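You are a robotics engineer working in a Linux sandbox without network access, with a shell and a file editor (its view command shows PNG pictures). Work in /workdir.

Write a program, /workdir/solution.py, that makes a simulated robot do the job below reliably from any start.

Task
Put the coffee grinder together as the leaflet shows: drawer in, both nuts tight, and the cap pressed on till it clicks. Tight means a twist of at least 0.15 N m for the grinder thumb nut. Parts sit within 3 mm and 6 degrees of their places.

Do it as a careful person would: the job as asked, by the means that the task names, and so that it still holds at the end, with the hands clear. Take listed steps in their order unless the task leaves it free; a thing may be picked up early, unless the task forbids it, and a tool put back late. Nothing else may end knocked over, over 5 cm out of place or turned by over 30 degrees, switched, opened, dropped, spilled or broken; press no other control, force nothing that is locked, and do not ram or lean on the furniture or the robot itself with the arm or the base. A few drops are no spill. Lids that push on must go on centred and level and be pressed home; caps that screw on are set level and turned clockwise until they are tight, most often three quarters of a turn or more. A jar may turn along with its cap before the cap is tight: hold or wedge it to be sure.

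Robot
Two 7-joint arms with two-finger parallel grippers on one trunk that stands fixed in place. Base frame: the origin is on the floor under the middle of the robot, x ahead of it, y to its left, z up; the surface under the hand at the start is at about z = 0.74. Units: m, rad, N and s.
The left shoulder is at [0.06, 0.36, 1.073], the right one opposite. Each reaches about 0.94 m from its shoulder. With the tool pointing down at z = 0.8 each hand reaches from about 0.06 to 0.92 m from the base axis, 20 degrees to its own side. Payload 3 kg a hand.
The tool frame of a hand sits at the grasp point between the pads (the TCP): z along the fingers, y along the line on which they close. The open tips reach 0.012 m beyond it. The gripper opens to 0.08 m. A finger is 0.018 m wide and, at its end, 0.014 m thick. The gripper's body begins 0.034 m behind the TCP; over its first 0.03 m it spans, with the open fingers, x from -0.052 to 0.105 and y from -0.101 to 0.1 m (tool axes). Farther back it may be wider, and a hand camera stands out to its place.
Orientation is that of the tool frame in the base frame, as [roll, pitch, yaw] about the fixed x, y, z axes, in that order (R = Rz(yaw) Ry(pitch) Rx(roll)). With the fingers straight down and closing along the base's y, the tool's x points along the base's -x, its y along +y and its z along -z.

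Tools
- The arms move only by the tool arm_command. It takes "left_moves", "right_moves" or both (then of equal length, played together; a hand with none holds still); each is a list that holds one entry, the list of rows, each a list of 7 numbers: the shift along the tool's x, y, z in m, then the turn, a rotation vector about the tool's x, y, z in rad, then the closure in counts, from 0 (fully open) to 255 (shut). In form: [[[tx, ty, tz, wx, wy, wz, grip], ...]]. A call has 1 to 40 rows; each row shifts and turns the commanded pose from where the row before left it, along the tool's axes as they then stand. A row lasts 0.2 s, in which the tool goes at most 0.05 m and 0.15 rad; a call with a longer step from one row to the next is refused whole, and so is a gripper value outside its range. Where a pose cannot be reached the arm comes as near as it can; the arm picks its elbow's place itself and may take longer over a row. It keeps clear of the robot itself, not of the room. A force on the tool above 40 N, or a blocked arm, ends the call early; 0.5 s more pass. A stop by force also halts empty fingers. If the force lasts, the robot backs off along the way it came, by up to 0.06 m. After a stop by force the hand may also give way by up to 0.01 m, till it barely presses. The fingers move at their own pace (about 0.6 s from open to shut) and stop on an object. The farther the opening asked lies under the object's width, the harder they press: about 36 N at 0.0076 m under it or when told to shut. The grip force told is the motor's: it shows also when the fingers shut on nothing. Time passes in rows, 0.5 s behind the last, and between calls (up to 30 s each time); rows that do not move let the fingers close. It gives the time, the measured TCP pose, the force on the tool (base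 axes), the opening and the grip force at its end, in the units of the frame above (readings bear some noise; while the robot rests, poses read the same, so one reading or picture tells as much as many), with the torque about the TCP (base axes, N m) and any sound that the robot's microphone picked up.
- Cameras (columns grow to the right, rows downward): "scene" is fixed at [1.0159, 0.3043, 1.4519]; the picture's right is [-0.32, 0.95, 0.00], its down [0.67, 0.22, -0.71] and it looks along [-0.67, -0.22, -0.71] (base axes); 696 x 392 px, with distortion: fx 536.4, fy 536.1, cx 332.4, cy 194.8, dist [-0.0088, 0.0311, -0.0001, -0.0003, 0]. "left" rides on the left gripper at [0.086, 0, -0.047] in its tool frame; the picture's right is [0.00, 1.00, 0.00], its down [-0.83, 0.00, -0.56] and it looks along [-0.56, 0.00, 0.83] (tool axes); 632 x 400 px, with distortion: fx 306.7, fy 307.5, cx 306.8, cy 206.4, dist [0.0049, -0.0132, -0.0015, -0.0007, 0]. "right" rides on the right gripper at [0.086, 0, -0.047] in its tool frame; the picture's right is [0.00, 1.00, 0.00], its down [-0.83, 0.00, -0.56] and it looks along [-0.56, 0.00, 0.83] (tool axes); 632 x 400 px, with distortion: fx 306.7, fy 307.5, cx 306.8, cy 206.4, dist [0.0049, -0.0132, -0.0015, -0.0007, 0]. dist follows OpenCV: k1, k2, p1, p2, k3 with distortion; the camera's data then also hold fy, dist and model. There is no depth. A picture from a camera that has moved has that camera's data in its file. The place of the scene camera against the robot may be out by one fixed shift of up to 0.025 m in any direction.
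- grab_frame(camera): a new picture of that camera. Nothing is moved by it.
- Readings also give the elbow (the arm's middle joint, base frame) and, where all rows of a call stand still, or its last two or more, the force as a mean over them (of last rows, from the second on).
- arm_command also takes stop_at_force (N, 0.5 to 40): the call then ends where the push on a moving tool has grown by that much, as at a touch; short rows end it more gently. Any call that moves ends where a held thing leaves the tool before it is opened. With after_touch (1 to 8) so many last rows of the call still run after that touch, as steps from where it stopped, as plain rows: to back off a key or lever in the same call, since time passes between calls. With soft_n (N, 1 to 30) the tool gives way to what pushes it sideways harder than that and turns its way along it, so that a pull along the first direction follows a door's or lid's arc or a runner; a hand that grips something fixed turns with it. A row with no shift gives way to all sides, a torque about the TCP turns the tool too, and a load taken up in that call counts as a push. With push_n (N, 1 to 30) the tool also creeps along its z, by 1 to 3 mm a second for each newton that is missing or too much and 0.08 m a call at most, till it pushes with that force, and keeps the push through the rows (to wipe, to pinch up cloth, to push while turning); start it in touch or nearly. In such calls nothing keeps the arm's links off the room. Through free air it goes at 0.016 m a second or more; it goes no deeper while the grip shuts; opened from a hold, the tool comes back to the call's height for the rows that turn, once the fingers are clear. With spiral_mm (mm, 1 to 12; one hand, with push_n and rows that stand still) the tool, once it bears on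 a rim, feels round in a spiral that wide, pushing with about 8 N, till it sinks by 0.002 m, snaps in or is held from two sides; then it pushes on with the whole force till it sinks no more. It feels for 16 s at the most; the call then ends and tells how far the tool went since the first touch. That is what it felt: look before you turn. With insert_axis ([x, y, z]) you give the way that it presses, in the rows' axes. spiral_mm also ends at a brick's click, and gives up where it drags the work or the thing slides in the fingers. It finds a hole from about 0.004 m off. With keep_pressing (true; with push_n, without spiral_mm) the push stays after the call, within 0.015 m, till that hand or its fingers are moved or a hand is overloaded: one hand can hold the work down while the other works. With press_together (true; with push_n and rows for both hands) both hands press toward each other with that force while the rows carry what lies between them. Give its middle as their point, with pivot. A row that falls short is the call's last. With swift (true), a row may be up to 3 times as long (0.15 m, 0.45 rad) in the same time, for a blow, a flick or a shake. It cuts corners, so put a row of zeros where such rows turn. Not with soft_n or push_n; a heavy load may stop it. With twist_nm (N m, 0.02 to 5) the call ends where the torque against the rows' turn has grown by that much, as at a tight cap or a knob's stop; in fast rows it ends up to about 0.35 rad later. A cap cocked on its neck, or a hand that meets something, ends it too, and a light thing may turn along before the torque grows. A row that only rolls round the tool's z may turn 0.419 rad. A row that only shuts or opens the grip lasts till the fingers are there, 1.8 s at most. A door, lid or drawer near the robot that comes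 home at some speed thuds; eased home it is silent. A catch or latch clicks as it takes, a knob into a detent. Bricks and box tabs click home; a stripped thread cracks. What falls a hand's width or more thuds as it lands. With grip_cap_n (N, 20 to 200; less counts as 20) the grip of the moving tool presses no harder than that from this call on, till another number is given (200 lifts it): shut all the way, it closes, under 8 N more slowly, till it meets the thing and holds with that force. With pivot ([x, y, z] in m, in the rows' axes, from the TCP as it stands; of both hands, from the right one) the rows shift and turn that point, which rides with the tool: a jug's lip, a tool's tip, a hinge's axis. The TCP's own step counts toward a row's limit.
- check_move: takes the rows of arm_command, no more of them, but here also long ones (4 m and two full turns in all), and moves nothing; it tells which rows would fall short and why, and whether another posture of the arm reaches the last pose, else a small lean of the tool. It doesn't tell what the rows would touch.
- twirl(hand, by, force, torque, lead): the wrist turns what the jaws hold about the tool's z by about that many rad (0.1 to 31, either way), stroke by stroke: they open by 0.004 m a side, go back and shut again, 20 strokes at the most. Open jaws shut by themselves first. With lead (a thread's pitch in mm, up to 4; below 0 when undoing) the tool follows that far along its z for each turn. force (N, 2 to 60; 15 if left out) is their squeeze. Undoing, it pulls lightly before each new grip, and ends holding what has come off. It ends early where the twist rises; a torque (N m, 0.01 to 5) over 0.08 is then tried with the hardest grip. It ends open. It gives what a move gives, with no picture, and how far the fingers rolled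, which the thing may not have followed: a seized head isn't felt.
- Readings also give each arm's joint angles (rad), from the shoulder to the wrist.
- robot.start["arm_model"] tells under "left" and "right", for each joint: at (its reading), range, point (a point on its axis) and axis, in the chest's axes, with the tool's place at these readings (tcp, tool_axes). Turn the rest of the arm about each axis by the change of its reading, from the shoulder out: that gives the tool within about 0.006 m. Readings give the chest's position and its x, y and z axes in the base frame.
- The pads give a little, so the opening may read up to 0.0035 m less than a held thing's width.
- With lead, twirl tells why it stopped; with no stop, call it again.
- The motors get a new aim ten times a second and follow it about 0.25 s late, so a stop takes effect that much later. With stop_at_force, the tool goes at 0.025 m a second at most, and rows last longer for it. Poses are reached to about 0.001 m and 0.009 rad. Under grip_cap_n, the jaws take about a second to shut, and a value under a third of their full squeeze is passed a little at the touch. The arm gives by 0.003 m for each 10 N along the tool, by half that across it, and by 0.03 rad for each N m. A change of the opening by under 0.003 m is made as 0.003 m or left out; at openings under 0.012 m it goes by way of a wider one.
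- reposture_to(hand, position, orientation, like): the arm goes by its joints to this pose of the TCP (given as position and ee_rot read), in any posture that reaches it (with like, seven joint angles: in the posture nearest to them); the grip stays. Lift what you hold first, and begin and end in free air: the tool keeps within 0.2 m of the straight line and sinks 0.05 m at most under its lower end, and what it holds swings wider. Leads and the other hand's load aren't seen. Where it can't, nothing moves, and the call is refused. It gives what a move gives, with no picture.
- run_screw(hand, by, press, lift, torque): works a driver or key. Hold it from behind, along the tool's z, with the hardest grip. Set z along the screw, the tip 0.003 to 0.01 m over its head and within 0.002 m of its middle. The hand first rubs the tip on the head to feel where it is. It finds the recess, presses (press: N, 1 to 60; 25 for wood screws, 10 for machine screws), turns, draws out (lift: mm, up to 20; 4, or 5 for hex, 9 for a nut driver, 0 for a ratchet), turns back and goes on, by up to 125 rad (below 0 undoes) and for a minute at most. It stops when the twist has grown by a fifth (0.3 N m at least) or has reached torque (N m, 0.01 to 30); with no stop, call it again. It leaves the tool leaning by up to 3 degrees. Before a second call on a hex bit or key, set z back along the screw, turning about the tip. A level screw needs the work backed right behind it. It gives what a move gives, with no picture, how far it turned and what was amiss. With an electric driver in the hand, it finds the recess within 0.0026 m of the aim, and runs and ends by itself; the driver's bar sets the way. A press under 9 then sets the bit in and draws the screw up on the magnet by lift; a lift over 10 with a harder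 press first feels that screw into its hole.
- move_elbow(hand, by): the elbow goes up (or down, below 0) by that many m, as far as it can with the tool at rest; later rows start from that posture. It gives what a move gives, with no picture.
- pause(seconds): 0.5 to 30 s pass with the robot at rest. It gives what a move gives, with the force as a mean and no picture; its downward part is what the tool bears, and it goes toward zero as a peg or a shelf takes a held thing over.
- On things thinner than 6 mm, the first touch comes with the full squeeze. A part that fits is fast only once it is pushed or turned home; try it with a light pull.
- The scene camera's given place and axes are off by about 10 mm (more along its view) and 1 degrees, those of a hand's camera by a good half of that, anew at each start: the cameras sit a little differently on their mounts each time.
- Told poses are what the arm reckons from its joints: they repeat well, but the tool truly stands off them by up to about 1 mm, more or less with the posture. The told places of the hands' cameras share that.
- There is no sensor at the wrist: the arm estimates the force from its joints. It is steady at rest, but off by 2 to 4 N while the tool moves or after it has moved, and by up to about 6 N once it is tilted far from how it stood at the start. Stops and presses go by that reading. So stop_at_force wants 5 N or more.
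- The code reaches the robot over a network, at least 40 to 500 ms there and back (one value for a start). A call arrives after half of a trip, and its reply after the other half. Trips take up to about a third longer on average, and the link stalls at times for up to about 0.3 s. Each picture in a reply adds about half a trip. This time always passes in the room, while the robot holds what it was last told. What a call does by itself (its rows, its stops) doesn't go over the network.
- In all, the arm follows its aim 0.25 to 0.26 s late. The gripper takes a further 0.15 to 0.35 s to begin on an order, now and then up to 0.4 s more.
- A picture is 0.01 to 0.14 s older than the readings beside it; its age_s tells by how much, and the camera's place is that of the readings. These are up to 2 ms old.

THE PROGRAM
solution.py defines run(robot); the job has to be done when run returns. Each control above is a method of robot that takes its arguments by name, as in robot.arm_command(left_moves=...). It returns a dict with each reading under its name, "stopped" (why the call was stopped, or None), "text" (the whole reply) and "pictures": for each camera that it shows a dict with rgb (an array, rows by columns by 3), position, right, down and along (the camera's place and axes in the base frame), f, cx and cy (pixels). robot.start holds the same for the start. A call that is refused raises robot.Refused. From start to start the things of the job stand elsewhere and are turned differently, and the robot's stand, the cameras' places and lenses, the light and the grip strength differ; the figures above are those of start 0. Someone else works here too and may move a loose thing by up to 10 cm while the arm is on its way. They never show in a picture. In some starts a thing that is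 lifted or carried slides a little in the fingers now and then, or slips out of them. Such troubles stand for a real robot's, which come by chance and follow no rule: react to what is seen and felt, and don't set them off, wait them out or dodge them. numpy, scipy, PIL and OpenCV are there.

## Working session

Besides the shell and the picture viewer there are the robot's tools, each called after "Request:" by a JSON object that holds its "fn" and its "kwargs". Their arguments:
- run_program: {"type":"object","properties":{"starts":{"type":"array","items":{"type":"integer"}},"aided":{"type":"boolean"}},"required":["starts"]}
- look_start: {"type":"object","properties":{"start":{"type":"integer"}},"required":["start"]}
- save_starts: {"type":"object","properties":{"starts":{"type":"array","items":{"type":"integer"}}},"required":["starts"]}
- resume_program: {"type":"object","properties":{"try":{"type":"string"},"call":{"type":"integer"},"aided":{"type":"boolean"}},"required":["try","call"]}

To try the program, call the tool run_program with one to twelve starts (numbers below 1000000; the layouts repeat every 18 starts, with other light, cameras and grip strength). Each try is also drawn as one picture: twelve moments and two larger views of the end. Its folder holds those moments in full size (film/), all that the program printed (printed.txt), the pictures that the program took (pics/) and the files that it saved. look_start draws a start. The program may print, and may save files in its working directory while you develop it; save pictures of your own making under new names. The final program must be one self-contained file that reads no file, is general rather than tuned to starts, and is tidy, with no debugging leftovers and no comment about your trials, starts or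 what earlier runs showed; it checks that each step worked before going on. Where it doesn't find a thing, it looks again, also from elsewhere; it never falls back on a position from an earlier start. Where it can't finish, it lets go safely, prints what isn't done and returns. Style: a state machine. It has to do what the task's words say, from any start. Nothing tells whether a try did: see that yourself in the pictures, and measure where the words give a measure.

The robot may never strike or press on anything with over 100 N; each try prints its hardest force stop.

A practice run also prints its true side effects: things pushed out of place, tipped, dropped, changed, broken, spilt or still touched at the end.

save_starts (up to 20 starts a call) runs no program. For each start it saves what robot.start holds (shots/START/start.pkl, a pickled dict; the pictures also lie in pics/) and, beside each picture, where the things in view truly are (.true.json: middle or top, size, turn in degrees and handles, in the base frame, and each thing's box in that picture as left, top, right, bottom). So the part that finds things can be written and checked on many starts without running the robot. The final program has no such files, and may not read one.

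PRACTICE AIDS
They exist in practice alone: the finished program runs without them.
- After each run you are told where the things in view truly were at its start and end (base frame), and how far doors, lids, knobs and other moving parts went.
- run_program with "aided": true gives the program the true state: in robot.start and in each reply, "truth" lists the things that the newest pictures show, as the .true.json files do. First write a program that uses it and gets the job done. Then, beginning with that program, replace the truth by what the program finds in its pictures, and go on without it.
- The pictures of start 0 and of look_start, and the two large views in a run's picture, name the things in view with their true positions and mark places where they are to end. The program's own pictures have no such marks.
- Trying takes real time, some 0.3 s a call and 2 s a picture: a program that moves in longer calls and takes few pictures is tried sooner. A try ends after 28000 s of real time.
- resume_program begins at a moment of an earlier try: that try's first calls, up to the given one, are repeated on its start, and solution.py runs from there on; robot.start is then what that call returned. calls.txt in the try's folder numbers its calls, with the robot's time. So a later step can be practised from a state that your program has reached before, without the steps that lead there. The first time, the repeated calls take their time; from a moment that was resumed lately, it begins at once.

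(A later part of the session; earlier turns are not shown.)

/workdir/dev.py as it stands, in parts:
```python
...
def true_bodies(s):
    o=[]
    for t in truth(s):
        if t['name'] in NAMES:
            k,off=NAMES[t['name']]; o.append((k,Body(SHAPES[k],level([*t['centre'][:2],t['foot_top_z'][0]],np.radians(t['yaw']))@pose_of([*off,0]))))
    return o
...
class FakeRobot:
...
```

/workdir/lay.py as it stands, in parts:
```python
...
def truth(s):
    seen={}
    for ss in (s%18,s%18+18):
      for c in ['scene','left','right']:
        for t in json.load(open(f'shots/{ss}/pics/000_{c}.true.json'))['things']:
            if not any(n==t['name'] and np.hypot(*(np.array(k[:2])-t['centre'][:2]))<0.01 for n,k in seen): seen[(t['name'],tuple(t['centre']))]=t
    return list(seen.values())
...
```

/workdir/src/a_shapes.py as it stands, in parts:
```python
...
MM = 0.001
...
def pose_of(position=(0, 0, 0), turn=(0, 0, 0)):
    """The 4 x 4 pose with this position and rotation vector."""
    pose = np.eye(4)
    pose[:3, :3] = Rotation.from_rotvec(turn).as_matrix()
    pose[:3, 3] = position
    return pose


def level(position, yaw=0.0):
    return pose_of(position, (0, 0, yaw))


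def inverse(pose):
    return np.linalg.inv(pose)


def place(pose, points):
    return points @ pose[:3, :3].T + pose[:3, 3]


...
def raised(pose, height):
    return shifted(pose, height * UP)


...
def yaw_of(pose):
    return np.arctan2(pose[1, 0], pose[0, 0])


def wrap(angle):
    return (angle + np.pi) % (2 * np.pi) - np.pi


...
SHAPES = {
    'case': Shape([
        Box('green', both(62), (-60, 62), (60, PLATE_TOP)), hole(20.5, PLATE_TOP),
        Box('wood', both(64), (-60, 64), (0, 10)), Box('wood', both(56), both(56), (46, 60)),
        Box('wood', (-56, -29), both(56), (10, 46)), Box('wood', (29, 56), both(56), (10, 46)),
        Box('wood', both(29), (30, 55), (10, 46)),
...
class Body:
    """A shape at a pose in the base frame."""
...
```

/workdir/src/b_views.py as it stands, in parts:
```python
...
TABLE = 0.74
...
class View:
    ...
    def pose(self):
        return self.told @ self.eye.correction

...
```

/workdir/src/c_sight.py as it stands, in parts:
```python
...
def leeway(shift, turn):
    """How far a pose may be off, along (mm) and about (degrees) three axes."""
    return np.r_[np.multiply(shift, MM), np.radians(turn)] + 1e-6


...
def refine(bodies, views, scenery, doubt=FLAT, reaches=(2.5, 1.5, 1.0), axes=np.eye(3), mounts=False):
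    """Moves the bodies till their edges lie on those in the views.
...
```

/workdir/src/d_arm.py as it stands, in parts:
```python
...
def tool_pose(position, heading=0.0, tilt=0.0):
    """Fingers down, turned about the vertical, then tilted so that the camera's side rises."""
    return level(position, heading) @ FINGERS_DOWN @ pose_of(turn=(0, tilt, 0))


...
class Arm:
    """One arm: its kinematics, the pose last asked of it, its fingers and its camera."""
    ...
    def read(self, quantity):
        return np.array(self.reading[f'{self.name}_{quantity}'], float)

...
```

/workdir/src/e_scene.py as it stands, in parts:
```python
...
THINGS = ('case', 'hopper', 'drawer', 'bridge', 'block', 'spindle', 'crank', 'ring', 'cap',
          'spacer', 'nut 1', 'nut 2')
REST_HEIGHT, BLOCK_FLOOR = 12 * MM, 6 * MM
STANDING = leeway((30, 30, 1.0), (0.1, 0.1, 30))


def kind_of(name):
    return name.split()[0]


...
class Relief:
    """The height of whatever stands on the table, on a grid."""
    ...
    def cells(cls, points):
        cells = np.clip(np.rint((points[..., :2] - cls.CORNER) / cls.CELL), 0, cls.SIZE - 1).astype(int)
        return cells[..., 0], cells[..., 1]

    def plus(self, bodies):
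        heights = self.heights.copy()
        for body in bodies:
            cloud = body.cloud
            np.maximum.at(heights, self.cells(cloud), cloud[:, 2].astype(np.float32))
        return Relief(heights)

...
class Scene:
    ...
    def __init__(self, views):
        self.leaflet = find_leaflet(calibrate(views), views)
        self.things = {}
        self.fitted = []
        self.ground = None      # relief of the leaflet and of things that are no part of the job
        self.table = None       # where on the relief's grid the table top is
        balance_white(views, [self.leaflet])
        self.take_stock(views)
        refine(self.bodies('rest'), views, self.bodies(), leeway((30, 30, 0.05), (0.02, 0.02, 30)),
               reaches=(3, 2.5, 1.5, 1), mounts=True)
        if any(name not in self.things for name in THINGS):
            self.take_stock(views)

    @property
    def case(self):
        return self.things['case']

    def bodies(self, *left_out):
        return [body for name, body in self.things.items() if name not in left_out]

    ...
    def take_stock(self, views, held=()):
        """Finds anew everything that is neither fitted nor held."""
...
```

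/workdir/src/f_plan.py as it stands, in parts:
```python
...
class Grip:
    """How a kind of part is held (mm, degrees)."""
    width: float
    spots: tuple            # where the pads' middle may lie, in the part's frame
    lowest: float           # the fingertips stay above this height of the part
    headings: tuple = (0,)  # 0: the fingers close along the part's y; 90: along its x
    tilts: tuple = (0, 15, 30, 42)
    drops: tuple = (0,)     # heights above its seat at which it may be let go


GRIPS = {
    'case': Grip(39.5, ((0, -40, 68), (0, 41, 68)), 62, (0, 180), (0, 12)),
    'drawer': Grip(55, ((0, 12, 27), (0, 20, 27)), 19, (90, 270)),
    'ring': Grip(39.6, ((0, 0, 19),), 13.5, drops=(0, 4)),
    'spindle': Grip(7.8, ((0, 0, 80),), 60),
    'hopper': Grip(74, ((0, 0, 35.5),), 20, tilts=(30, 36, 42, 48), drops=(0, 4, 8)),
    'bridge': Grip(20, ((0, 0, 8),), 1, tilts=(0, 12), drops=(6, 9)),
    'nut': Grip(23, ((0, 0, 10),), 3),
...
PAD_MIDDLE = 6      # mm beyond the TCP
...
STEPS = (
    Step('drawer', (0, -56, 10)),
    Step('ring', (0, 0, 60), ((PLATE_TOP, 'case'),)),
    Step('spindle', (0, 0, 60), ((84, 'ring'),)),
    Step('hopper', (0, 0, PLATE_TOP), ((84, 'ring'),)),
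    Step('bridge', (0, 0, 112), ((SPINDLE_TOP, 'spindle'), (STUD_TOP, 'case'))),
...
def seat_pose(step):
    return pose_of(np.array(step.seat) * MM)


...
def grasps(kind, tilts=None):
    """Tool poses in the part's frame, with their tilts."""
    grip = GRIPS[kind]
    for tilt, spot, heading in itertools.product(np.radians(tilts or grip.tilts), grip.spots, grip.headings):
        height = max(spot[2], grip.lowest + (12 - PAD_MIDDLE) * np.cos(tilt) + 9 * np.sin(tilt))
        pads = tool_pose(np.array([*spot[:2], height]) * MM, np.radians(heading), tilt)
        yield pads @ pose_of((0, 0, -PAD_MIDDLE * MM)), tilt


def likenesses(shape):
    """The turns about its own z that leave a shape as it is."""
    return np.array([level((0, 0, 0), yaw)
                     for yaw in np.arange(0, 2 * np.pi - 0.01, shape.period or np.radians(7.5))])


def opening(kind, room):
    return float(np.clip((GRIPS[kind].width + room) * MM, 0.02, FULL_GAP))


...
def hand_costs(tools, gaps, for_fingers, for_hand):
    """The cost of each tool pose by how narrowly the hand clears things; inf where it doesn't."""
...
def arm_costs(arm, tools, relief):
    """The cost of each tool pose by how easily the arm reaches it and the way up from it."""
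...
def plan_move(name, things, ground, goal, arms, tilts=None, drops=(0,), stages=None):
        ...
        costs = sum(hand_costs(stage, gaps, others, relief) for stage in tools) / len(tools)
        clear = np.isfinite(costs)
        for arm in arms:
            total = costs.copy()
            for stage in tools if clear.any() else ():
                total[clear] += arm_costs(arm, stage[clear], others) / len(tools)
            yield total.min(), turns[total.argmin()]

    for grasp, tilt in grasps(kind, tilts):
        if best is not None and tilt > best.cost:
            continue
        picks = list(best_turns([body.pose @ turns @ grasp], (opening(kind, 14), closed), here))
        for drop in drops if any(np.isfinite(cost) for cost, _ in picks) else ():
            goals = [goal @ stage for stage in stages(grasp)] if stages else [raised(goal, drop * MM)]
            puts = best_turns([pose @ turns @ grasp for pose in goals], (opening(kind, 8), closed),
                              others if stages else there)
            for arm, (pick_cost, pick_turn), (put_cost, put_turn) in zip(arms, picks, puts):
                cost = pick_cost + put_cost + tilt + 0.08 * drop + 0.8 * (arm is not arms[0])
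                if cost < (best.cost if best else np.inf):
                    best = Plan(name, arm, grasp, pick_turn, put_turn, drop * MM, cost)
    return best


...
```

```bash
cd /workdir; cat build.py x_log.py dev.py t_scene.py t_plan.py lay.py; ls v | head -80; ls runs
```

```text
import glob,sys,base64,re,os
src=''.join(open(f).read() for f in sorted(glob.glob('/workdir/src/[a-z]_*.py')))
args=sys.argv[1:]
if not args:
    src=re.sub(r'^ *note\(.*\)\n','',src,flags=re.M)
for f in args:
    if f.endswith('.pkl'): src+='\nimport base64\nRESUME=base64.b64decode(%r)\nRESUME_AT=%d\n'%(base64.b64encode(open(f,'rb').read()),int(os.path.basename(f)[:3]))
    else: src+='\n\n'+open(f).read()
compile(src,'solution.py','exec'); open('/workdir/solution.py','w').write(src); print(len(src.splitlines()),'lines')
import pickle, time, traceback, os
np.set_printoptions(precision=1, suppress=True, linewidth=170)
_IMS = []
def _six(T): return str(np.r_[T[:3, 3] * 1e3, np.degrees(turn_of(T))])
def _crop(v, b, tag):
    P, _ = b.shape.edges(place(inverse(b.pose), v.pose[:3, 3])); P = place(b.pose, P); uv = v.project(P[v.sees(P, [b])])
    if len(uv) < 3: return
    lo = np.clip(uv.min(0) - 15, 0, None).astype(int); hi = np.minimum(uv.max(0) + 15, v.size).astype(int); sc = min(3, 310 / (hi - lo)[0], 230 / (hi - lo)[1])
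    im = cv2.resize(v.rgb[lo[1]:hi[1], lo[0]:hi[0], ::-1], None, fx=sc, fy=sc, interpolation=cv2.INTER_CUBIC); im = (255 * (im / 255.) ** 0.7).astype(np.uint8)
    for u in (uv - lo + .5) * sc - .5: cv2.circle(im, tuple(np.round(u * 16).astype(int)), 10, (255, 0, 255), -1, cv2.LINE_AA, 4)
    out = np.zeros((232, 312, 3), np.uint8); out[:im.shape[0], :im.shape[1]] = im; cv2.putText(out, tag, (2, 226), 0, .45, (0, 255, 255), 1); _IMS.append(out)
_LOG = open('log.txt', 'w'); _CALLS = []; _T0 = time.time()
def _p(*a):
    print(len(_CALLS), *a, file=_LOG, flush=True)
def note(what, *a):
    if what in ('search', 'near', 'track', 'held'):
        _p(' ', what, a[0], '%.2f' % a[3], _six(a[4]) if what == 'held' else _six(a[1].pose))
        if what != 'search': _crop(a[2][-1], a[1], '%d %s %s %.2f' % (len(_CALLS), what, a[0], a[3]))
    elif what == 'state':
        j = a[1]; _p('==', a[0], j.plan.name if j.plan else '', 't', j.arm.reading['t'] if j.arm else 0, 'real', round(time.time() - _T0))
        if a[0] == 'pick': p = j.plan; _p('  plan', p.arm.name, 'tilt %.0f drop %.0f cost %.1f' % (np.degrees(np.arccos(-p.grasp[2, 2])), p.drop * 1e3, p.cost), '' if j.goal is None else _six(j.goal))
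        if SNAP and a[0] in ('pick', 'insert', 'tighten', 'press', 'slide_in', 'push_drawer', 'choose'): _snap(j, a[0])
    elif what == 'feel': _p('  feel short %.1f' % (a[0] * 1e3), (a[1] or '')[:70], a[2].read('wrist_force'), 'gap %.1f' % (a[2].gap * 1e3), 'z %.1f' % (a[2].tool[2, 3] * 1e3 - 740))
    elif what == 'check': _p('  CHECK', a[0], a[1], _six(a[2]))
    elif what == 'miss': _p('  miss', a[0] * 1e3)
    elif what in ('foresee', 'place'): pass
    else: _p(' ', what, *a)
SNAP = True
def _snap(j, state):
    sc = j.scene
    d = dict(state=state, things={n: b.pose for n, b in sc.things.items()}, leaflet=sc.leaflet.pose, fitted=sc.fitted, ground=cv2.imencode('.png', ((sc.ground.heights - TABLE) * 1e4).astype(np.uint16))[1], table=cv2.imencode('.png', sc.table)[1],
             arms=[dict(aim=a.aim, closure=a.closure, eye=vars(a.eye)) for a in j.arms], arm=j.arms.index(j.arm), step=j.step and STEPS.index(j.step),
             plan=j.plan and dict(vars(j.plan), arm=j.arms.index(j.plan.arm)), model=_MODEL,
             rest={k: v for k, v in vars(j).items() if k not in ('arms', 'arm', 'scene', 'step', 'plan')})
    os.makedirs('snaps', exist_ok=True); pickle.dump(d, open('snaps/%03d_%s.pkl' % (len(_CALLS), state), 'wb'))
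class _Robot:
    def __init__(s, r): s._r = r; s.start = r.start; s.Refused = r.Refused
    def __getattr__(s, n):
        def f(**k):
            r = getattr(s._r, n)(**k); _CALLS.append((n, k, {a: b for a, b in r.items() if a != 'pictures'}))
            extra = [l for l in r['text'].splitlines() if not l.startswith(('t:', 'left', 'right', 'chest'))]
            if n != 'grab_frame' and extra: _p('    text:', *[e[:260] for e in extra])
            return r
        return f
_run = run
RESUME = None
def run(robot):
    global _MODEL
    robot = _Robot(robot)
    try:
        if RESUME is None:
            _MODEL = robot.start['arm_model']; _run(robot)
        else:
            d = pickle.loads(RESUME); _MODEL = d['model']; robot.start = dict(robot.start, arm_model=_MODEL); j = Job(robot); _CALLS.extend([None] * RESUME_AT)
            sc = j.scene = Scene.__new__(Scene); sc.things = {n: Body(SHAPES[kind_of(n)], p) for n, p in d['things'].items()}; sc.fitted = d['fitted']
            sc.leaflet = Body(Shape([Box(None, both(210), (-1, 0), (0, 306))], 2 * np.pi), d['leaflet']); sc.table = cv2.imdecode(d['table'], -1); sc.ground = Relief((TABLE + cv2.imdecode(d['ground'], -1) / 1e4).astype(np.float32))
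            for a, x in zip(j.arms, d['arms']): a.aim, a.closure, a.eye = x['aim'], x['closure'], Eye(**x['eye'])
            j.arm = j.arms[d['arm']]; j.step = None if d['step'] is None else STEPS[d['step']]; j.plan = d['plan'] and Plan(**dict(d['plan'], arm=j.arms[d['plan']['arm']])); vars(j).update(d['rest'])
            j.run(getattr(j, d['state']))
    except Exception:
        traceback.print_exc(); traceback.print_exc(file=_LOG)
    finally:
        _p('END real', round(time.time() - _T0)); _LOG.close(); pickle.dump(_CALLS, open('calls.pkl', 'wb'))
        for k in range(0, len(_IMS), 30):
            I = _IMS[k:k + 30]; I += [I[0] * 0] * (-len(I) % 6); cv2.imwrite('fits%d.png' % (k // 30), np.vstack([np.hstack(I[i:i + 6]) for i in range(0, len(I), 6)]))
import glob,pickle,time,json,sys
SRC=''.join(open(f).read() for f in sorted(glob.glob('/workdir/src/[a-z]_*.py')))
exec(compile(SRC,'SRC','exec'))
np.set_printoptions(precision=2,suppress=True,linewidth=170)
from lay import truth
from dv import hcat,vcat
def tool_of(r,h): return pose_of(r[h+'_position'],Rotation.from_euler('xyz',r[h+'_ee_rot']).as_rotvec())
def load_survey(path):
    eyes={'left':Eye(),'right':Eye()}
    return eyes,[View(eyes[l['hand']],l['pic'],tool_of(l['r'],l['hand']),l['r'][l['hand']+'_finger_gap']) for l in pickle.load(open(path,'rb'))]
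NAMES={'grinder case':('case',[0,-.002]),'grounds drawer':('drawer',[0,-.027]),'grinding ring':('ring',[0,0]),'grinder spindle':('spindle',[0,0]),'brass hopper':('hopper',[0,0]),'green bridge':('bridge',[0,0]),'black spacer':('spacer',[0,0]),'grinder crank':('crank',[-.0375,0]),'grinder thumb nut':('nut',[0,0]),'red dome cap':('cap',[0,0]),'spindle block':('block',[0,0]),'bridge rest':('rest',[0,0])}
def true_bodies(s):
    o=[]
    for t in truth(s):
        if t['name'] in NAMES:
            k,off=NAMES[t['name']]; o.append((k,Body(SHAPES[k],level([*t['centre'][:2],t['foot_top_z'][0]],np.radians(t['yaw']))@pose_of([*off,0]))))
    return o
def overlay(v,bodies,scenery=(),sc=3,pad=12,maxs=400):
    uv=[]
    for b in bodies:
        P,T=b.shape.edges(place(inverse(b.pose),v.pose[:3,3])); P=place(b.pose,P); uv.append(v.project(P[v.sees(P,list({*bodies,*scenery}))]))
    uv=np.vstack(uv)
    if not len(uv): return np.zeros((10,10,3),np.uint8)
    lo=np.clip(uv.min(0)-pad,0,None).astype(int); hi=np.minimum(uv.max(0)+pad,v.size).astype(int); sc=min(sc,maxs/max(hi-lo))
    im=cv2.resize(v.rgb[lo[1]:hi[1],lo[0]:hi[0],::-1],None,fx=sc,fy=sc,interpolation=cv2.INTER_CUBIC); im=(255*(im/255.)**0.7).astype(np.uint8)
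    for u in (uv-lo+.5)*sc-.5: cv2.circle(im,tuple(np.round(u*16).astype(int)),12,(255,0,255),-1,cv2.LINE_AA,4)
    return im
NOTES=[]
def note(*a): NOTES.append(a)
class FakeRobot:
    def __init__(s,n): s.start=pickle.load(open(f'/workdir/shots/{n}/start.pkl','rb'))
def pstr(p): return f"{p.name:8s} {p.arm.name[0]} tilt {np.degrees(np.arccos(-p.grasp[2,2])):.0f} drop {p.drop*1e3:.0f} cost {p.cost:.1f}" if p else 'None'
def show_scene(sc,poses=()):
    h=sc.relief().heights; h=cv2.dilate(h,disc(.0015)); im=np.dstack([np.clip((h-TABLE)*1500,0,195)+60*(h>TABLE+.001)]*3).astype(np.uint8); im[...,0]|=(sc.table*90).astype(np.uint8)
    for p,col in poses:
        for pts in ([[-.064,-.06,0],[.064,-.06,0],[.064,.064,0],[-.064,.064,0]],[[-.033,-.06,0],[.033,-.06,0],[.033,-.175,0],[-.033,-.175,0]]):
            i,j=Relief.cells(place(p,np.array(pts))); cv2.polylines(im,[np.c_[j,i].astype(np.int32)],True,col,2)
    return cv2.resize(im[::-1,::-1][:620,80:660],None,fx=.65,fy=.65,interpolation=cv2.INTER_AREA)
from dev import *
import os
for f in sys.argv[1:]:
    s=int(f.split('start')[1]); t=time.time(); NOTES.clear(); eyes,V=load_survey(f+'/log.pkl'); sc=Scene(V); B=true_bodies(s)
    o=[]
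    for n in THINGS:
        if n not in sc.things: o.append(n+' MISSING'); continue
        e=min(norm(b.position-sc.things[n].position) for k,b in B if k==kind_of(n))*1e3; ms=[x[4] for x in NOTES if x[1]==n]
        o.append(f"{n[:3]} {e:.0f}/{max(ms):.2f}"+(f"({sorted(ms)[-2]:.2f})" if len(ms)>1 else ''))
    print(s,*o,round(time.time()-t),flush=True); pickle.dump(sc,open(f'v/scene{s%18}.pkl','wb'))
from dev import *
import dev,__main__
ims=[]
for s in map(int,sys.argv[2:]):
    sc=pickle.load(open(f'v/scene{s}.pkl','rb'))
    for n,b in sc.things.items(): b.shape=SHAPES[kind_of(n)]
    R=FakeRobot(s); arms=[Arm(R,'left'),Arm(R,'right')]; NOTES.clear(); t=time.time()
    r=plan_case(sc,arms); i=[k for k,x in enumerate(NOTES) if x[0]=='stay'][0]
    f=lambda N:' '.join(f"{x[1][:3]}:"+(f"{x[2].arm.name[0]}{np.degrees(np.arccos(-x[2].grasp[2,2])):.0f}/{x[2].drop*1e3:.0f}={x[2].cost:.1f}" if x[2] else 'None') for x in N)
    print(s,'stay %.1f'%NOTES[i][1],f(NOTES[:i]),'|',[round(float(x[2]),1) for x in NOTES if x[0]=='place'],round(time.time()-t),flush=True)
    if r:
        NOTES.clear(); foreseen_cost(sc,r[1],arms,np.inf); print('   ->',r[1][:2,3],round(np.degrees(yaw_of(r[1]))),pstr(r[0]),f(NOTES))
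    im=show_scene(sc,[(sc.case.pose,(0,255,0))]+([(r[1],(0,0,255))] if r else [])); cv2.putText(im,str(s),(5,20),0,.7,(255,255,255),2); ims.append(im)
cv2.imwrite(sys.argv[1],hcat(ims))
import json,numpy as np,cv2,pickle
def truth(s):
    seen={}
    for ss in (s%18,s%18+18):
      for c in ['scene','left','right']:
        for t in json.load(open(f'shots/{ss}/pics/000_{c}.true.json'))['things']:
            if not any(n==t['name'] and np.hypot(*(np.array(k[:2])-t['centre'][:2]))<0.01 for n,k in seen): seen[(t['name'],tuple(t['centre']))]=t
    return list(seen.values())
if __name__=='__main__':
    ims=[]; S=450
    col={'grinder case':(0,120,0),'grounds drawer':(30,90,160),'grinding ring':(90,90,90),'grinder spindle':(255,0,0),'brass hopper':(0,170,220),'green bridge':(0,200,0),'black spacer':(0,0,0),'grinder crank':(200,0,200),'grinder thumb nut':(200,150,0),'red dome cap':(0,0,255)}
    for s in range(18):
        im=np.full((int(.8*S),int(.85*S),3),255,np.uint8)
        f=lambda p:(int((.3-p[1])*S),int((.98-p[0])*S))
        for t in truth(s):
            a=np.radians(t['yaw']);R=np.array([[np.cos(a),-np.sin(a)],[np.sin(a),np.cos(a)]]);c=np.array(t['centre'][:2]);h=np.array(t['size'][:2])/2
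            P=[f(c+R@(h*k)) for k in ([1,1],[1,-1],[-1,-1],[-1,1])]
            cv2.polylines(im,[np.array(P)],True,col.get(t['name'],(190,190,190)),2 if t['name'] in col else 1)
            if t['name'] in('grinder case','grounds drawer'): cv2.line(im,f(c),f(c+R@[0,-.09 if 'case' in t['name'] else -.06]),col[t['name']],2)
        for sy in (.36,-.36): cv2.circle(im,f((.06,sy)),int(.8*S),(220,220,255),1)
        cv2.putText(im,str(s),(5,20),0,.7,(0,0,0),2); cv2.rectangle(im,(0,0),(im.shape[1]-1,im.shape[0]-1),0); ims.append(im)
    cv2.imwrite('v/a.png',np.vstack([np.hstack(ims[i:i+5]+[ims[0]*0]*(5-len(ims[i:i+5]))) for i in range(0,18,5)]))
a.png
b.png
c.png
o1.txt
o2.txt
p1.png
p2.png
scene0.pkl
scene1.pkl
scene10.pkl
scene11.pkl
scene12.pkl
scene2.pkl
scene3.pkl
scene4.pkl
scene5.pkl
scene6.pkl
scene7.pkl
scene8.pkl
scene9.pkl
scenes0.png
scenes1.png
scenes2.png
002_start1
003_start0
004_start0
006_start0
007_start0
008_start36
008_start37
008_start38
008_start39
008_start40
008_start41
008_start42
008_start43
008_start44
008_start45
008_start46
008_start47
009_start48
```

View /workdir/start0/pics/000_scene.png

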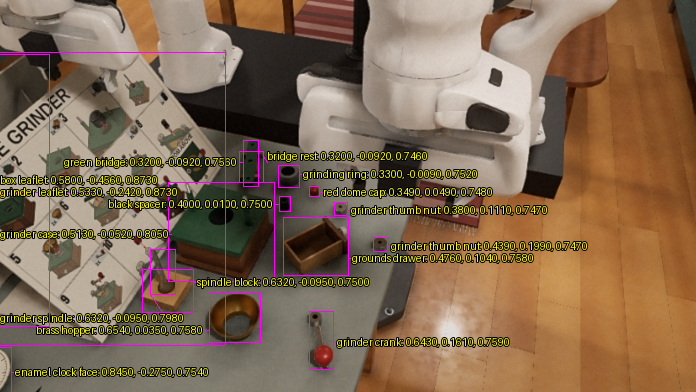

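```bash
cd /workdir; cat > t_br.py <<'EOF'
from dev import *
import dev,__main__
for s in (0,3,7):
    sc=pickle.load(open(f'v/scene{s}.pkl','rb'))
    for n,b in sc.things.items(): b.shape=SHAPES[kind_of(n)]
    R=FakeRobot(s); arms=[Arm(R,'left'),Arm(R,'right')]
    things=dict(sc.things)
    for st in STEPS[:4]: things[st.name]=Body(things[st.name].shape,sc.case.pose@seat_pose(st))
    body=things['bridge']; others=sc.ground.plus([b for n,b in things.items() if n!='bridge']); here=others.plus([body]); turns=likenesses(body.shape)
    goal=sc.case.pose@seat_pose(STEPS[4])
    for g,t in grasps('bridge'):
        T=body.pose@turns@g
        print(s,t,'pick',hand_costs(T,(opening('bridge',14),.02),others,here),[arm_costs(a,T,others) for a in arms])
        for d in (6,9,12):
            T=raised(goal,d*MM)@turns@g
            print('   put',d,hand_costs(T,(opening('bridge',8),.02),others,others),[arm_costs(a,T,others) for a in arms])
EOF
OMP_NUM_THREADS=1 python3 t_br.py
```

```text
0 0.0 pick [inf inf] [array([0.09, 0.04]), array([0.89, 0.92])]
   put 6 [3. 3.] [array([ 0., inf]), array([ inf, 0.01])]
   put 9 [1.2 1.2] [array([ 0., inf]), array([ inf, 0.01])]
   put 12 [1.2 1.2] [array([ 0., inf]), array([ inf, 0.01])]
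0 0.20943951023931956 pick [inf inf] [array([0.07, 0.02]), array([0.51,  inf])]
   put 6 [3. 3.] [array([ 0., inf]), array([1.29, 0.  ])]
   put 9 [1.2 1.2] [array([ 0., inf]), array([1.29, 0.  ])]
   put 12 [1.2 1.2] [array([ 0., inf]), array([1.29, 0.  ])]
3 0.0 pick [inf inf] [array([0.08, 0.04]), array([0.71, 0.76])]
   put 6 [3. 3.] [array([0.06, 0.07]), array([0.05, 0.07])]
   put 9 [1.2 1.2] [array([0.06, 0.07]), array([0.05, 0.07])]
   put 12 [1.2 1.2] [array([0.06, 0.07]), array([0.05, 0.07])]
3 0.20943951023931956 pick [inf inf] [array([0.07, 0.03]), array([0.3 , 1.18])]
   put 6 [1.2 1.2] [array([0.05, 0.06]), array([0.05, 0.06])]
   put 9 [1.2 1.2] [array([0.05, 0.06]), array([0.05, 0.06])]
   put 12 [1.2 1.2] [array([0.05, 0.06]), array([0.05, 0.06])]
7 0.0 pick [inf inf] [array([0.07, 0.05]), array([0.98, 0.99])]
   put 6 [3. 3.] [array([0.06, 0.07]), array([0.06, 0.07])]
   put 9 [1.2 1.2] [array([0.06, 0.07]), array([0.06, 0.07])]
   put 12 [1.2 1.2] [array([0.06, 0.07]), array([0.06, 0.07])]
7 0.20943951023931956 pick [inf inf] [array([0.06, 0.04]), array([0.63, 1.25])]
   put 6 [1.2 3. ] [array([0.05, 0.06]), array([0.05, 0.06])]
   put 9 [1.2 1.2] [array([0.05, 0.06]), array([0.05, 0.06])]
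   put 12 [1.2 1.2] [array([0.05, 0.06]), array([0.05, 0.06])]
```

```bash
cd /workdir; cat > t_br.py <<'EOF'
from dev import *
import dev,__main__
ims=[]
for s in (0,3,7):
    sc=pickle.load(open(f'v/scene{s}.pkl','rb'))
    for n,b in sc.things.items(): b.shape=SHAPES[kind_of(n)]
    things=dict(sc.things)
    body=things['bridge']; others=sc.ground.plus([b for n,b in things.items() if n!='bridge'])
    print(body.position, list(things))
    i,j=Relief.cells(body.position); h=others.heights[i-60:i+60,j-60:j+60]; ims.append(cv2.resize(np.clip((h-TABLE)*8000,0,255).astype(np.uint8),None,fx=3,fy=3,interpolation=cv2.INTER_NEAREST))
cv2.imwrite('v/a.png',np.hstack(ims))
EOF
OMP_NUM_THREADS=1 python3 t_br.py
```

```text
[ 0.32 -0.09  0.75] ['case', 'hopper', 'drawer', 'bridge', 'block', 'spindle', 'crank', 'ring', 'cap', 'spacer', 'nut 1', 'nut 2', 'rest']
[ 0.42 -0.19  0.75] ['case', 'hopper', 'drawer', 'bridge', 'block', 'spindle', 'crank', 'ring', 'cap', 'spacer', 'nut 1', 'nut 2', 'rest']
[ 0.33 -0.12  0.75] ['case', 'hopper', 'drawer', 'bridge', 'block', 'spindle', 'crank', 'ring', 'cap', 'spacer', 'nut 1', 'nut 2', 'rest']
```

View /workdir/v/a.png

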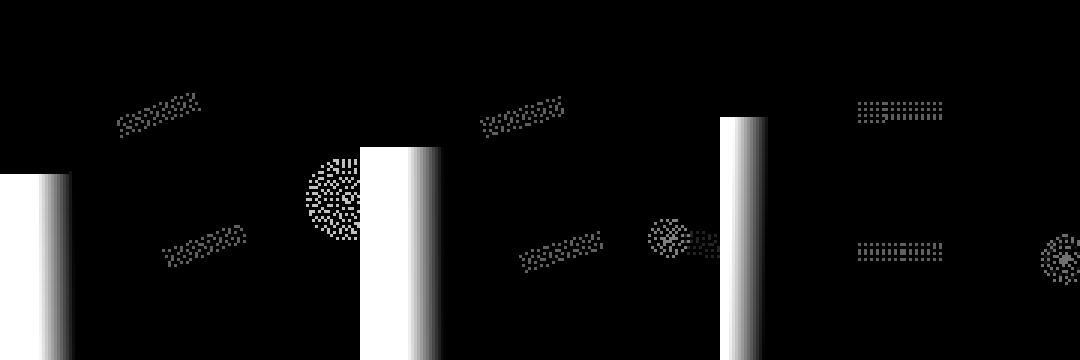

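```bash
cd /workdir; cat > t_br.py <<'EOF'
from dev import *
import dev,__main__
for s in range(18):
    T=truth(s); L=[t for t in T if 'leaflet' in t['name']]
    if s==0: print(L)
    l=[t for t in L if t['name']=='grinder leaflet'][0]; P=level([*l['centre'][:2],0],np.radians(l['yaw']))
    o=[]
    for k,b in true_bodies(s):
        p=place(inverse(P),b.middle)*1e3
        if abs(p[1])<200 and k!='rest': o.append(f"{k}({p[0]:.0f},{p[1]:.0f},{np.degrees(wrap(2*(yaw_of(b.pose)-yaw_of(P)))/2):.0f})")
    print(s,l['yaw'],l['centre'][:2],*o)
EOF
OMP_NUM_THREADS=1 python3 t_br.py; python3 lay.py
```

```text
[{'name': 'grinder leaflet', 'centre': [0.533, -0.242, 0.873], 'size': [0.42, 0.193, 0.265], 'yaw': -179.0, 'tilt': 0, 'foot_top_z': [0.74, 1.005], 'box': [-36, 52, 225, 345]}, {'name': 'box leaflet', 'centre': [0.58, -0.456, 0.873], 'size': [0.42, 0.193, 0.265], 'yaw': 0.0, 'tilt': 0, 'foot_top_z': [0.74, 1.005], 'box': [-36, 54, 49, 326]}]
0 -179.0 [0.533, -0.242] case(17,-190,89) spindle(-102,-145,-1) bridge(210,-154,18) block(-102,-145,-1)
1 180.0 [0.56, -0.244] case(1,-176,-2) spindle(-118,-146,-6) bridge(155,-147,-16) block(-118,-146,-6)
2 180.0 [0.51, -0.194] case(-5,-183,-4) spindle(-126,-146,13) bridge(141,-144,-9) block(-126,-146,13)
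3 180.0 [0.61, -0.344] spindle(-158,-176,-1) bridge(196,-149,16) nut(5,-132,-13) block(-158,-176,-1)
4 180.0 [0.594, -0.19] case(-20,-188,-2) spindle(-133,-188,2) bridge(130,-147,-17) block(-133,-188,2)
5 -179.0 [0.51, -0.293] spindle(-129,-184,-5) bridge(162,-161,-1) block(-129,-184,-5)
6 180.0 [0.51, -0.394] spindle(-89,-193,26) hopper(-243,-168,77) bridge(134,-154,10) nut(255,-58,10) block(-89,-193,26)
7 179.0 [0.514, -0.29] case(2,-187,-6) spindle(-126,-156,7) bridge(183,-167,2) block(-126,-156,7)
8 -179.0 [0.517, -0.193] spindle(-143,-173,-4) bridge(168,-141,3) block(-143,-173,-4)
9 180.0 [0.61, -0.244] spindle(-119,-147,9) bridge(118,-150,-7) block(-119,-147,9)
10 180.0 [0.56, -0.394] ring(2,-195,-69) spindle(-87,-183,29) bridge(173,-161,16) block(-87,-183,29)
11 179.0 [0.597, -0.239] spindle(-127,-196,-27) bridge(206,-151,-11) cap(300,-48,-6) block(-127,-196,-27)
12 180.0 [0.56, -0.294] spindle(-122,-149,0) nut(107,-145,24) block(-122,-149,0)
13 -180.0 [0.593, -0.295] case(37,-196,-7) spindle(-124,-142,-1) bridge(228,-180,22) spacer(273,-107,51) block(-124,-142,-1)
14 180.0 [0.51, -0.244] case(11,-183,2) spindle(-99,-171,1) hopper(-213,-190,1) bridge(183,-183,-16) block(-99,-171,1)
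15 180.0 [0.56, -0.244] spindle(-144,-155,1) bridge(149,-184,5) block(-144,-155,1)
16 179.0 [0.516, -0.293] bridge(190,-139,1)
17 -180.0 [0.543, -0.396] spindle(-146,-163,-12) hopper(-250,-179,-15) crank(-39,-169,36) block(-146,-163,-12)
```

View /workdir/v/a.png

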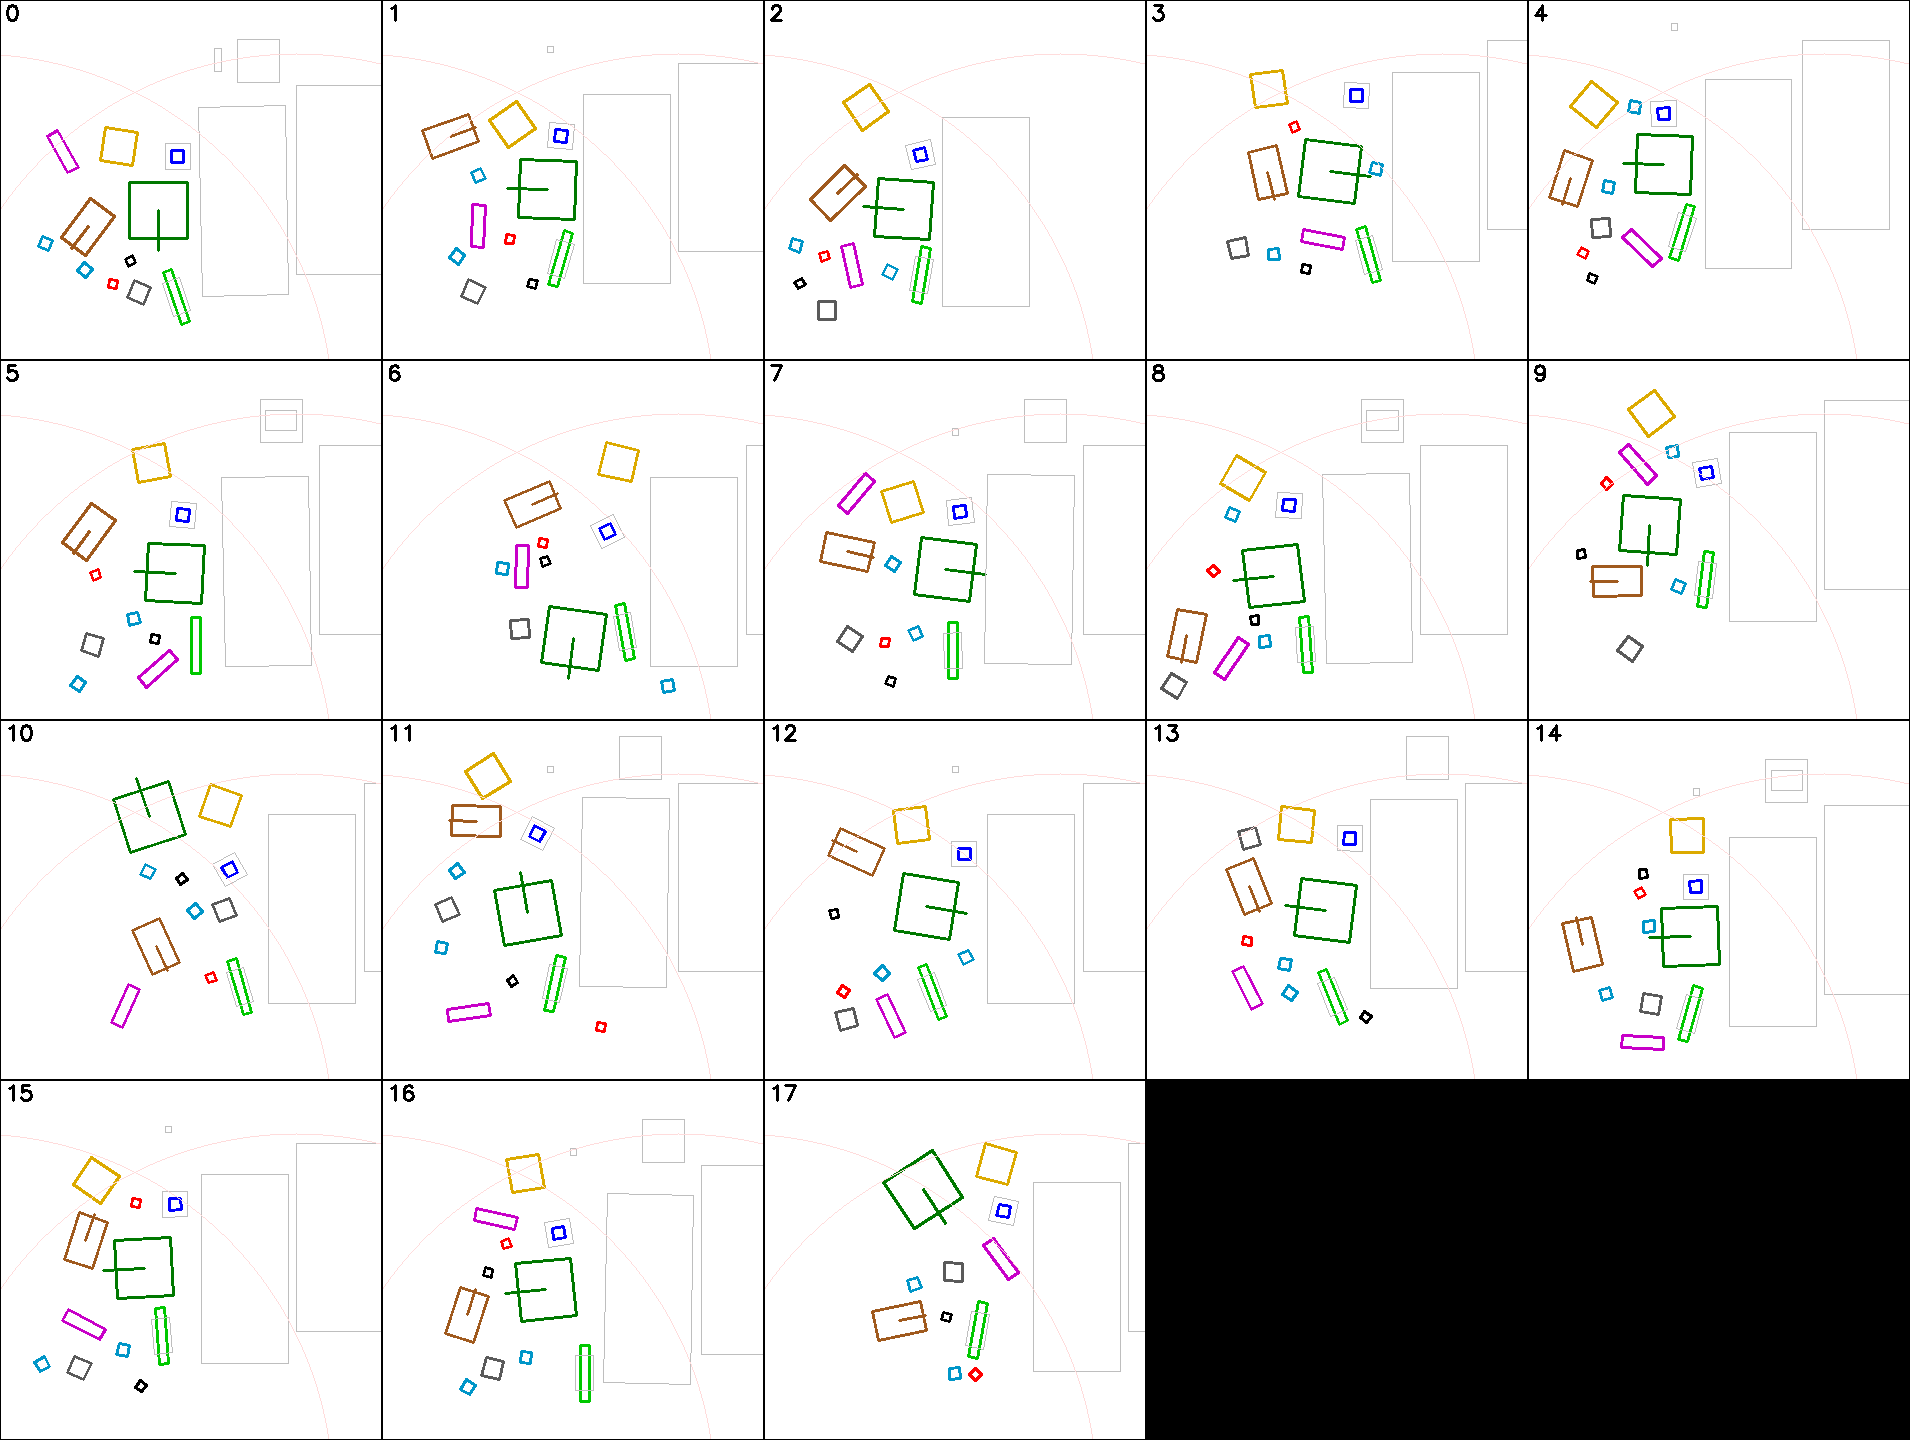

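```bash
cd /workdir; python3 - <<'EOF'
import re
p='src/e_scene.py'; s=open(p).read()
s=s.replace("""        self.take_stock(views)
        refine(self.bodies('rest'), views, self.bodies(), leeway((30, 30, 0.05), (0.02, 0.02, 30)),
               reaches=(3, 2.5, 1.5, 1), mounts=True)
        if any(name not in self.things for name in THINGS):
            self.take_stock(views)
""","""        for _ in range(2):      # the things found serve to calibrate the cameras further
            self.take_stock(views)
            refine(self.bodies('rest'), views, self.bodies(), ON_TABLE, (3, 2.5, 1.5, 1), mounts=True)
""")
s=s.replace("STANDING = leeway((30, 30, 1.0), (0.1, 0.1, 30))","STANDING = leeway((30, 30, 1.0), (0.1, 0.1, 30))\nON_TABLE = leeway((30, 30, 0.05), (0.02, 0.02, 30))")
open(p,'w').write(s)
p='src/f_plan.py'; s=open(p).read()
s=s.replace("""    drops: tuple = (0,)     # heights above its seat at which it may be let go
""","""    drops: tuple = (0,)     # heights above its seat at which it may be let go
    leans: tuple = (0,)     # sideways leans of the hand, which then holds the part by two edges
""")
s=s.replace("'bridge': Grip(20, ((0, 0, 8),), 1, tilts=(0, 12), drops=(6, 9)),","'bridge': Grip(20, ((0, 0, 6),), 0, tilts=(0, 15, 30), drops=(8, 11), leans=(0, 9, -9, 16, -16)),")
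s=s.replace('''    """Tool poses in the part's frame, with their tilts."""
    grip = GRIPS[kind]
    for tilt, spot, heading in itertools.product(np.radians(tilts or grip.tilts), grip.spots, grip.headings):
        height = max(spot[2], grip.lowest + (12 - PAD_MIDDLE) * np.cos(tilt) + 9 * np.sin(tilt))
        pads = tool_pose(np.array([*spot[:2], height]) * MM, np.radians(heading), tilt)
        yield pads @ pose_of((0, 0, -PAD_MIDDLE * MM)), tilt
''','''    """Tool poses in the part's frame, each with a cost for how far it is from upright."""
    grip, middle = GRIPS[kind], SHAPES[kind].middle
    for lean, tilt, spot, heading in itertools.product(
            np.radians(grip.leans), np.radians(tilts or grip.tilts), grip.spots, np.radians(grip.headings)):
        height = max(spot[2], grip.lowest + (12 - PAD_MIDDLE) * np.cos(tilt) + 9 * np.sin(tilt))
        pads = tool_pose(np.array([*spot[:2], height]) * MM, heading, tilt)
        leaning = pose_of(middle, (lean, 0, 0)) @ pose_of(-middle)
        yield leaning @ pads @ pose_of((0, 0, -PAD_MIDDLE * MM)), tilt + 5 * abs(lean)
''')
s=s.replace("for grasp, tilt in grasps(kind, tilts):\n        if best is not None and tilt > best.cost:","for grasp, slant in grasps(kind, tilts):\n        if best is not None and slant > best.cost:").replace("put_cost + tilt + 0.08","put_cost + slant + 0.08")
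open(p,'w').write(s)
EOF
export OMP_NUM_THREADS=1
(python3 t_scene.py runs/008_start3[6-9] runs/008_start4[0-1] > v/o1.txt 2>&1 &  python3 t_scene.py runs/008_start4[2-7] runs/009_start48 > v/o2.txt 2>&1; wait); cat v/o1.txt v/o2.txt
```

```text
36 cas 1/0.73(0.73) hop 1/0.64(0.63) dra 0/0.81(0.81) bri 1/0.86(0.86) blo 1/0.75(0.75) spi 1/0.66(0.65) cra 1/0.78(0.77) rin 1/0.74(0.73) cap 1/0.93(0.92) spa 1/0.73(0.73) nut 1/0.73(0.73) nut 1/0.74(0.74) 67
37 cas 1/0.72(0.69) hop 1/0.65(0.64) dra 2/0.83(0.82) bri 1/0.79(0.77) blo 2/0.71(0.70) spi 1/0.68(0.66) cra 1/0.82(0.82) rin 1/0.74(0.73) cap 1/0.91(0.86) spa 1/0.74(0.71) nut 1/0.72(0.69) nut 1/0.70(0.66) 73
38 cas 1/0.71(0.70) hop 1/0.66(0.65) dra 1/0.78(0.78) bri 0/0.79(0.78) blo 1/0.70(0.69) spi 1/0.72(0.67) cra 1/0.84(0.83) rin 1/0.80(0.73) cap 1/0.92(0.89) spa 0/0.73(0.71) nut 1/0.70(0.68) nut 1/0.70(0.70) 74
39 cas 1/0.76(0.75) hop 2/0.67(0.66) dra 1/0.79(0.77) bri 1/0.86(0.83) blo 1/0.72(0.72) spi 1/0.74(0.74) cra 1/0.87(0.86) rin 1/0.76(0.75) cap 2/0.91(0.88) spa 1/0.76(0.76) nut 1/0.81(0.79) nut 1/0.79(0.78) 74
40 cas 1/0.78(0.78) hop 1/0.64(0.63) dra 0/0.79(0.79) bri 1/0.80(0.79) blo 1/0.70(0.69) spi 2/0.68(0.66) cra 0/0.84(0.84) rin 1/0.72(0.72) cap 0/0.94(0.91) spa 1/0.71(0.71) nut 0/0.74(0.74) nut 1/0.76(0.75) 78
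41 cas 1/0.75(0.74) hop 3/0.66(0.64) dra 2/0.81(0.80) bri 2/0.85(0.85) blo 2/0.71(0.70) spi 2/0.62(0.53) cra 2/0.83(0.81) rin 2/0.75(0.72) cap 1/0.93(0.89) spa 1/0.77(0.76) nut 1/0.74(0.73) nut 2/0.69(0.57) 80
42 cas 0/0.79(0.79) hop 1/0.67(0.65) dra 1/0.82(0.81) bri 1/0.81(0.81) blo 1/0.75(0.74) spi 1/0.67(0.64) cra 1/0.83(0.83) rin 0/0.74(0.73) cap 1/0.91(0.88) spa 1/0.67(0.67) nut 1/0.76(0.76) nut 1/0.81(0.81) 66
43 cas 1/0.69(0.68) hop 1/0.60(0.60) dra 1/0.79(0.79) bri 0/0.84(0.83) blo 1/0.73(0.73) spi 1/0.65(0.64) cra 2/0.75(0.73) rin 0/0.71(0.71) cap 0/0.90(0.89) spa 1/0.75(0.75) nut 1/0.75(0.74) nut 1/0.74(0.72) 74
44 cas 2/0.72(0.72) hop 2/0.66(0.65) dra 2/0.83(0.83) bri 2/0.84(0.83) blo 2/0.71(0.70) spi 2/0.73(0.69) cra 2/0.84(0.84) rin 3/0.79(0.75) cap 2/0.92(0.91) spa 2/0.71(0.70) nut 2/0.76(0.74) nut 2/0.80(0.80) 73
45 cas 2/0.73(0.72) hop 2/0.56(0.55) dra 1/0.80(0.79) bri 2/0.80(0.78) blo 2/0.71(0.70) spi 2/0.70(0.70) cra 2/0.71(0.71) rin 1/0.70(0.70) cap 2/0.87(0.84) spa 2/0.62(0.61) nut 1/0.64(0.64) nut 2/0.62(0.61) 78
46 cas 2/0.78(0.78) hop 2/0.66(0.65) dra 1/0.82(0.82) bri 1/0.77(0.76) blo 2/0.74(0.74) spi 1/0.70(0.61) cra 1/0.81(0.78) rin 1/0.75(0.75) cap 1/0.90(0.82) spa 1/0.76(0.72) nut 1/0.72(0.70) nut 1/0.76(0.72) 74
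47 cas 1/0.72(0.71) hop 1/0.58(0.55) dra 2/0.78(0.52) bri 1/0.83(0.81) blo 1/0.67(0.67) spi 1/0.70(0.66) cra 2/0.79(0.70) rin 1/0.71(0.68) cap 0/0.87(0.50) spa 1/0.70(0.54) nut 2/0.71(0.58) nut 1/0.65(0.56) 81
48 cas 1/0.73(0.71) hop 0/0.61(0.60) dra 1/0.72(0.60) bri 1/0.74(0.72) blo 1/0.67(0.67) spi 1/0.73(0.72) cra 1/0.70(0.69) rin 1/0.72(0.70) cap 1/0.87(0.81) spa 0/0.55(0.52) nut 1/0.68(0.66) nut 0/0.70(0.69) 94
```

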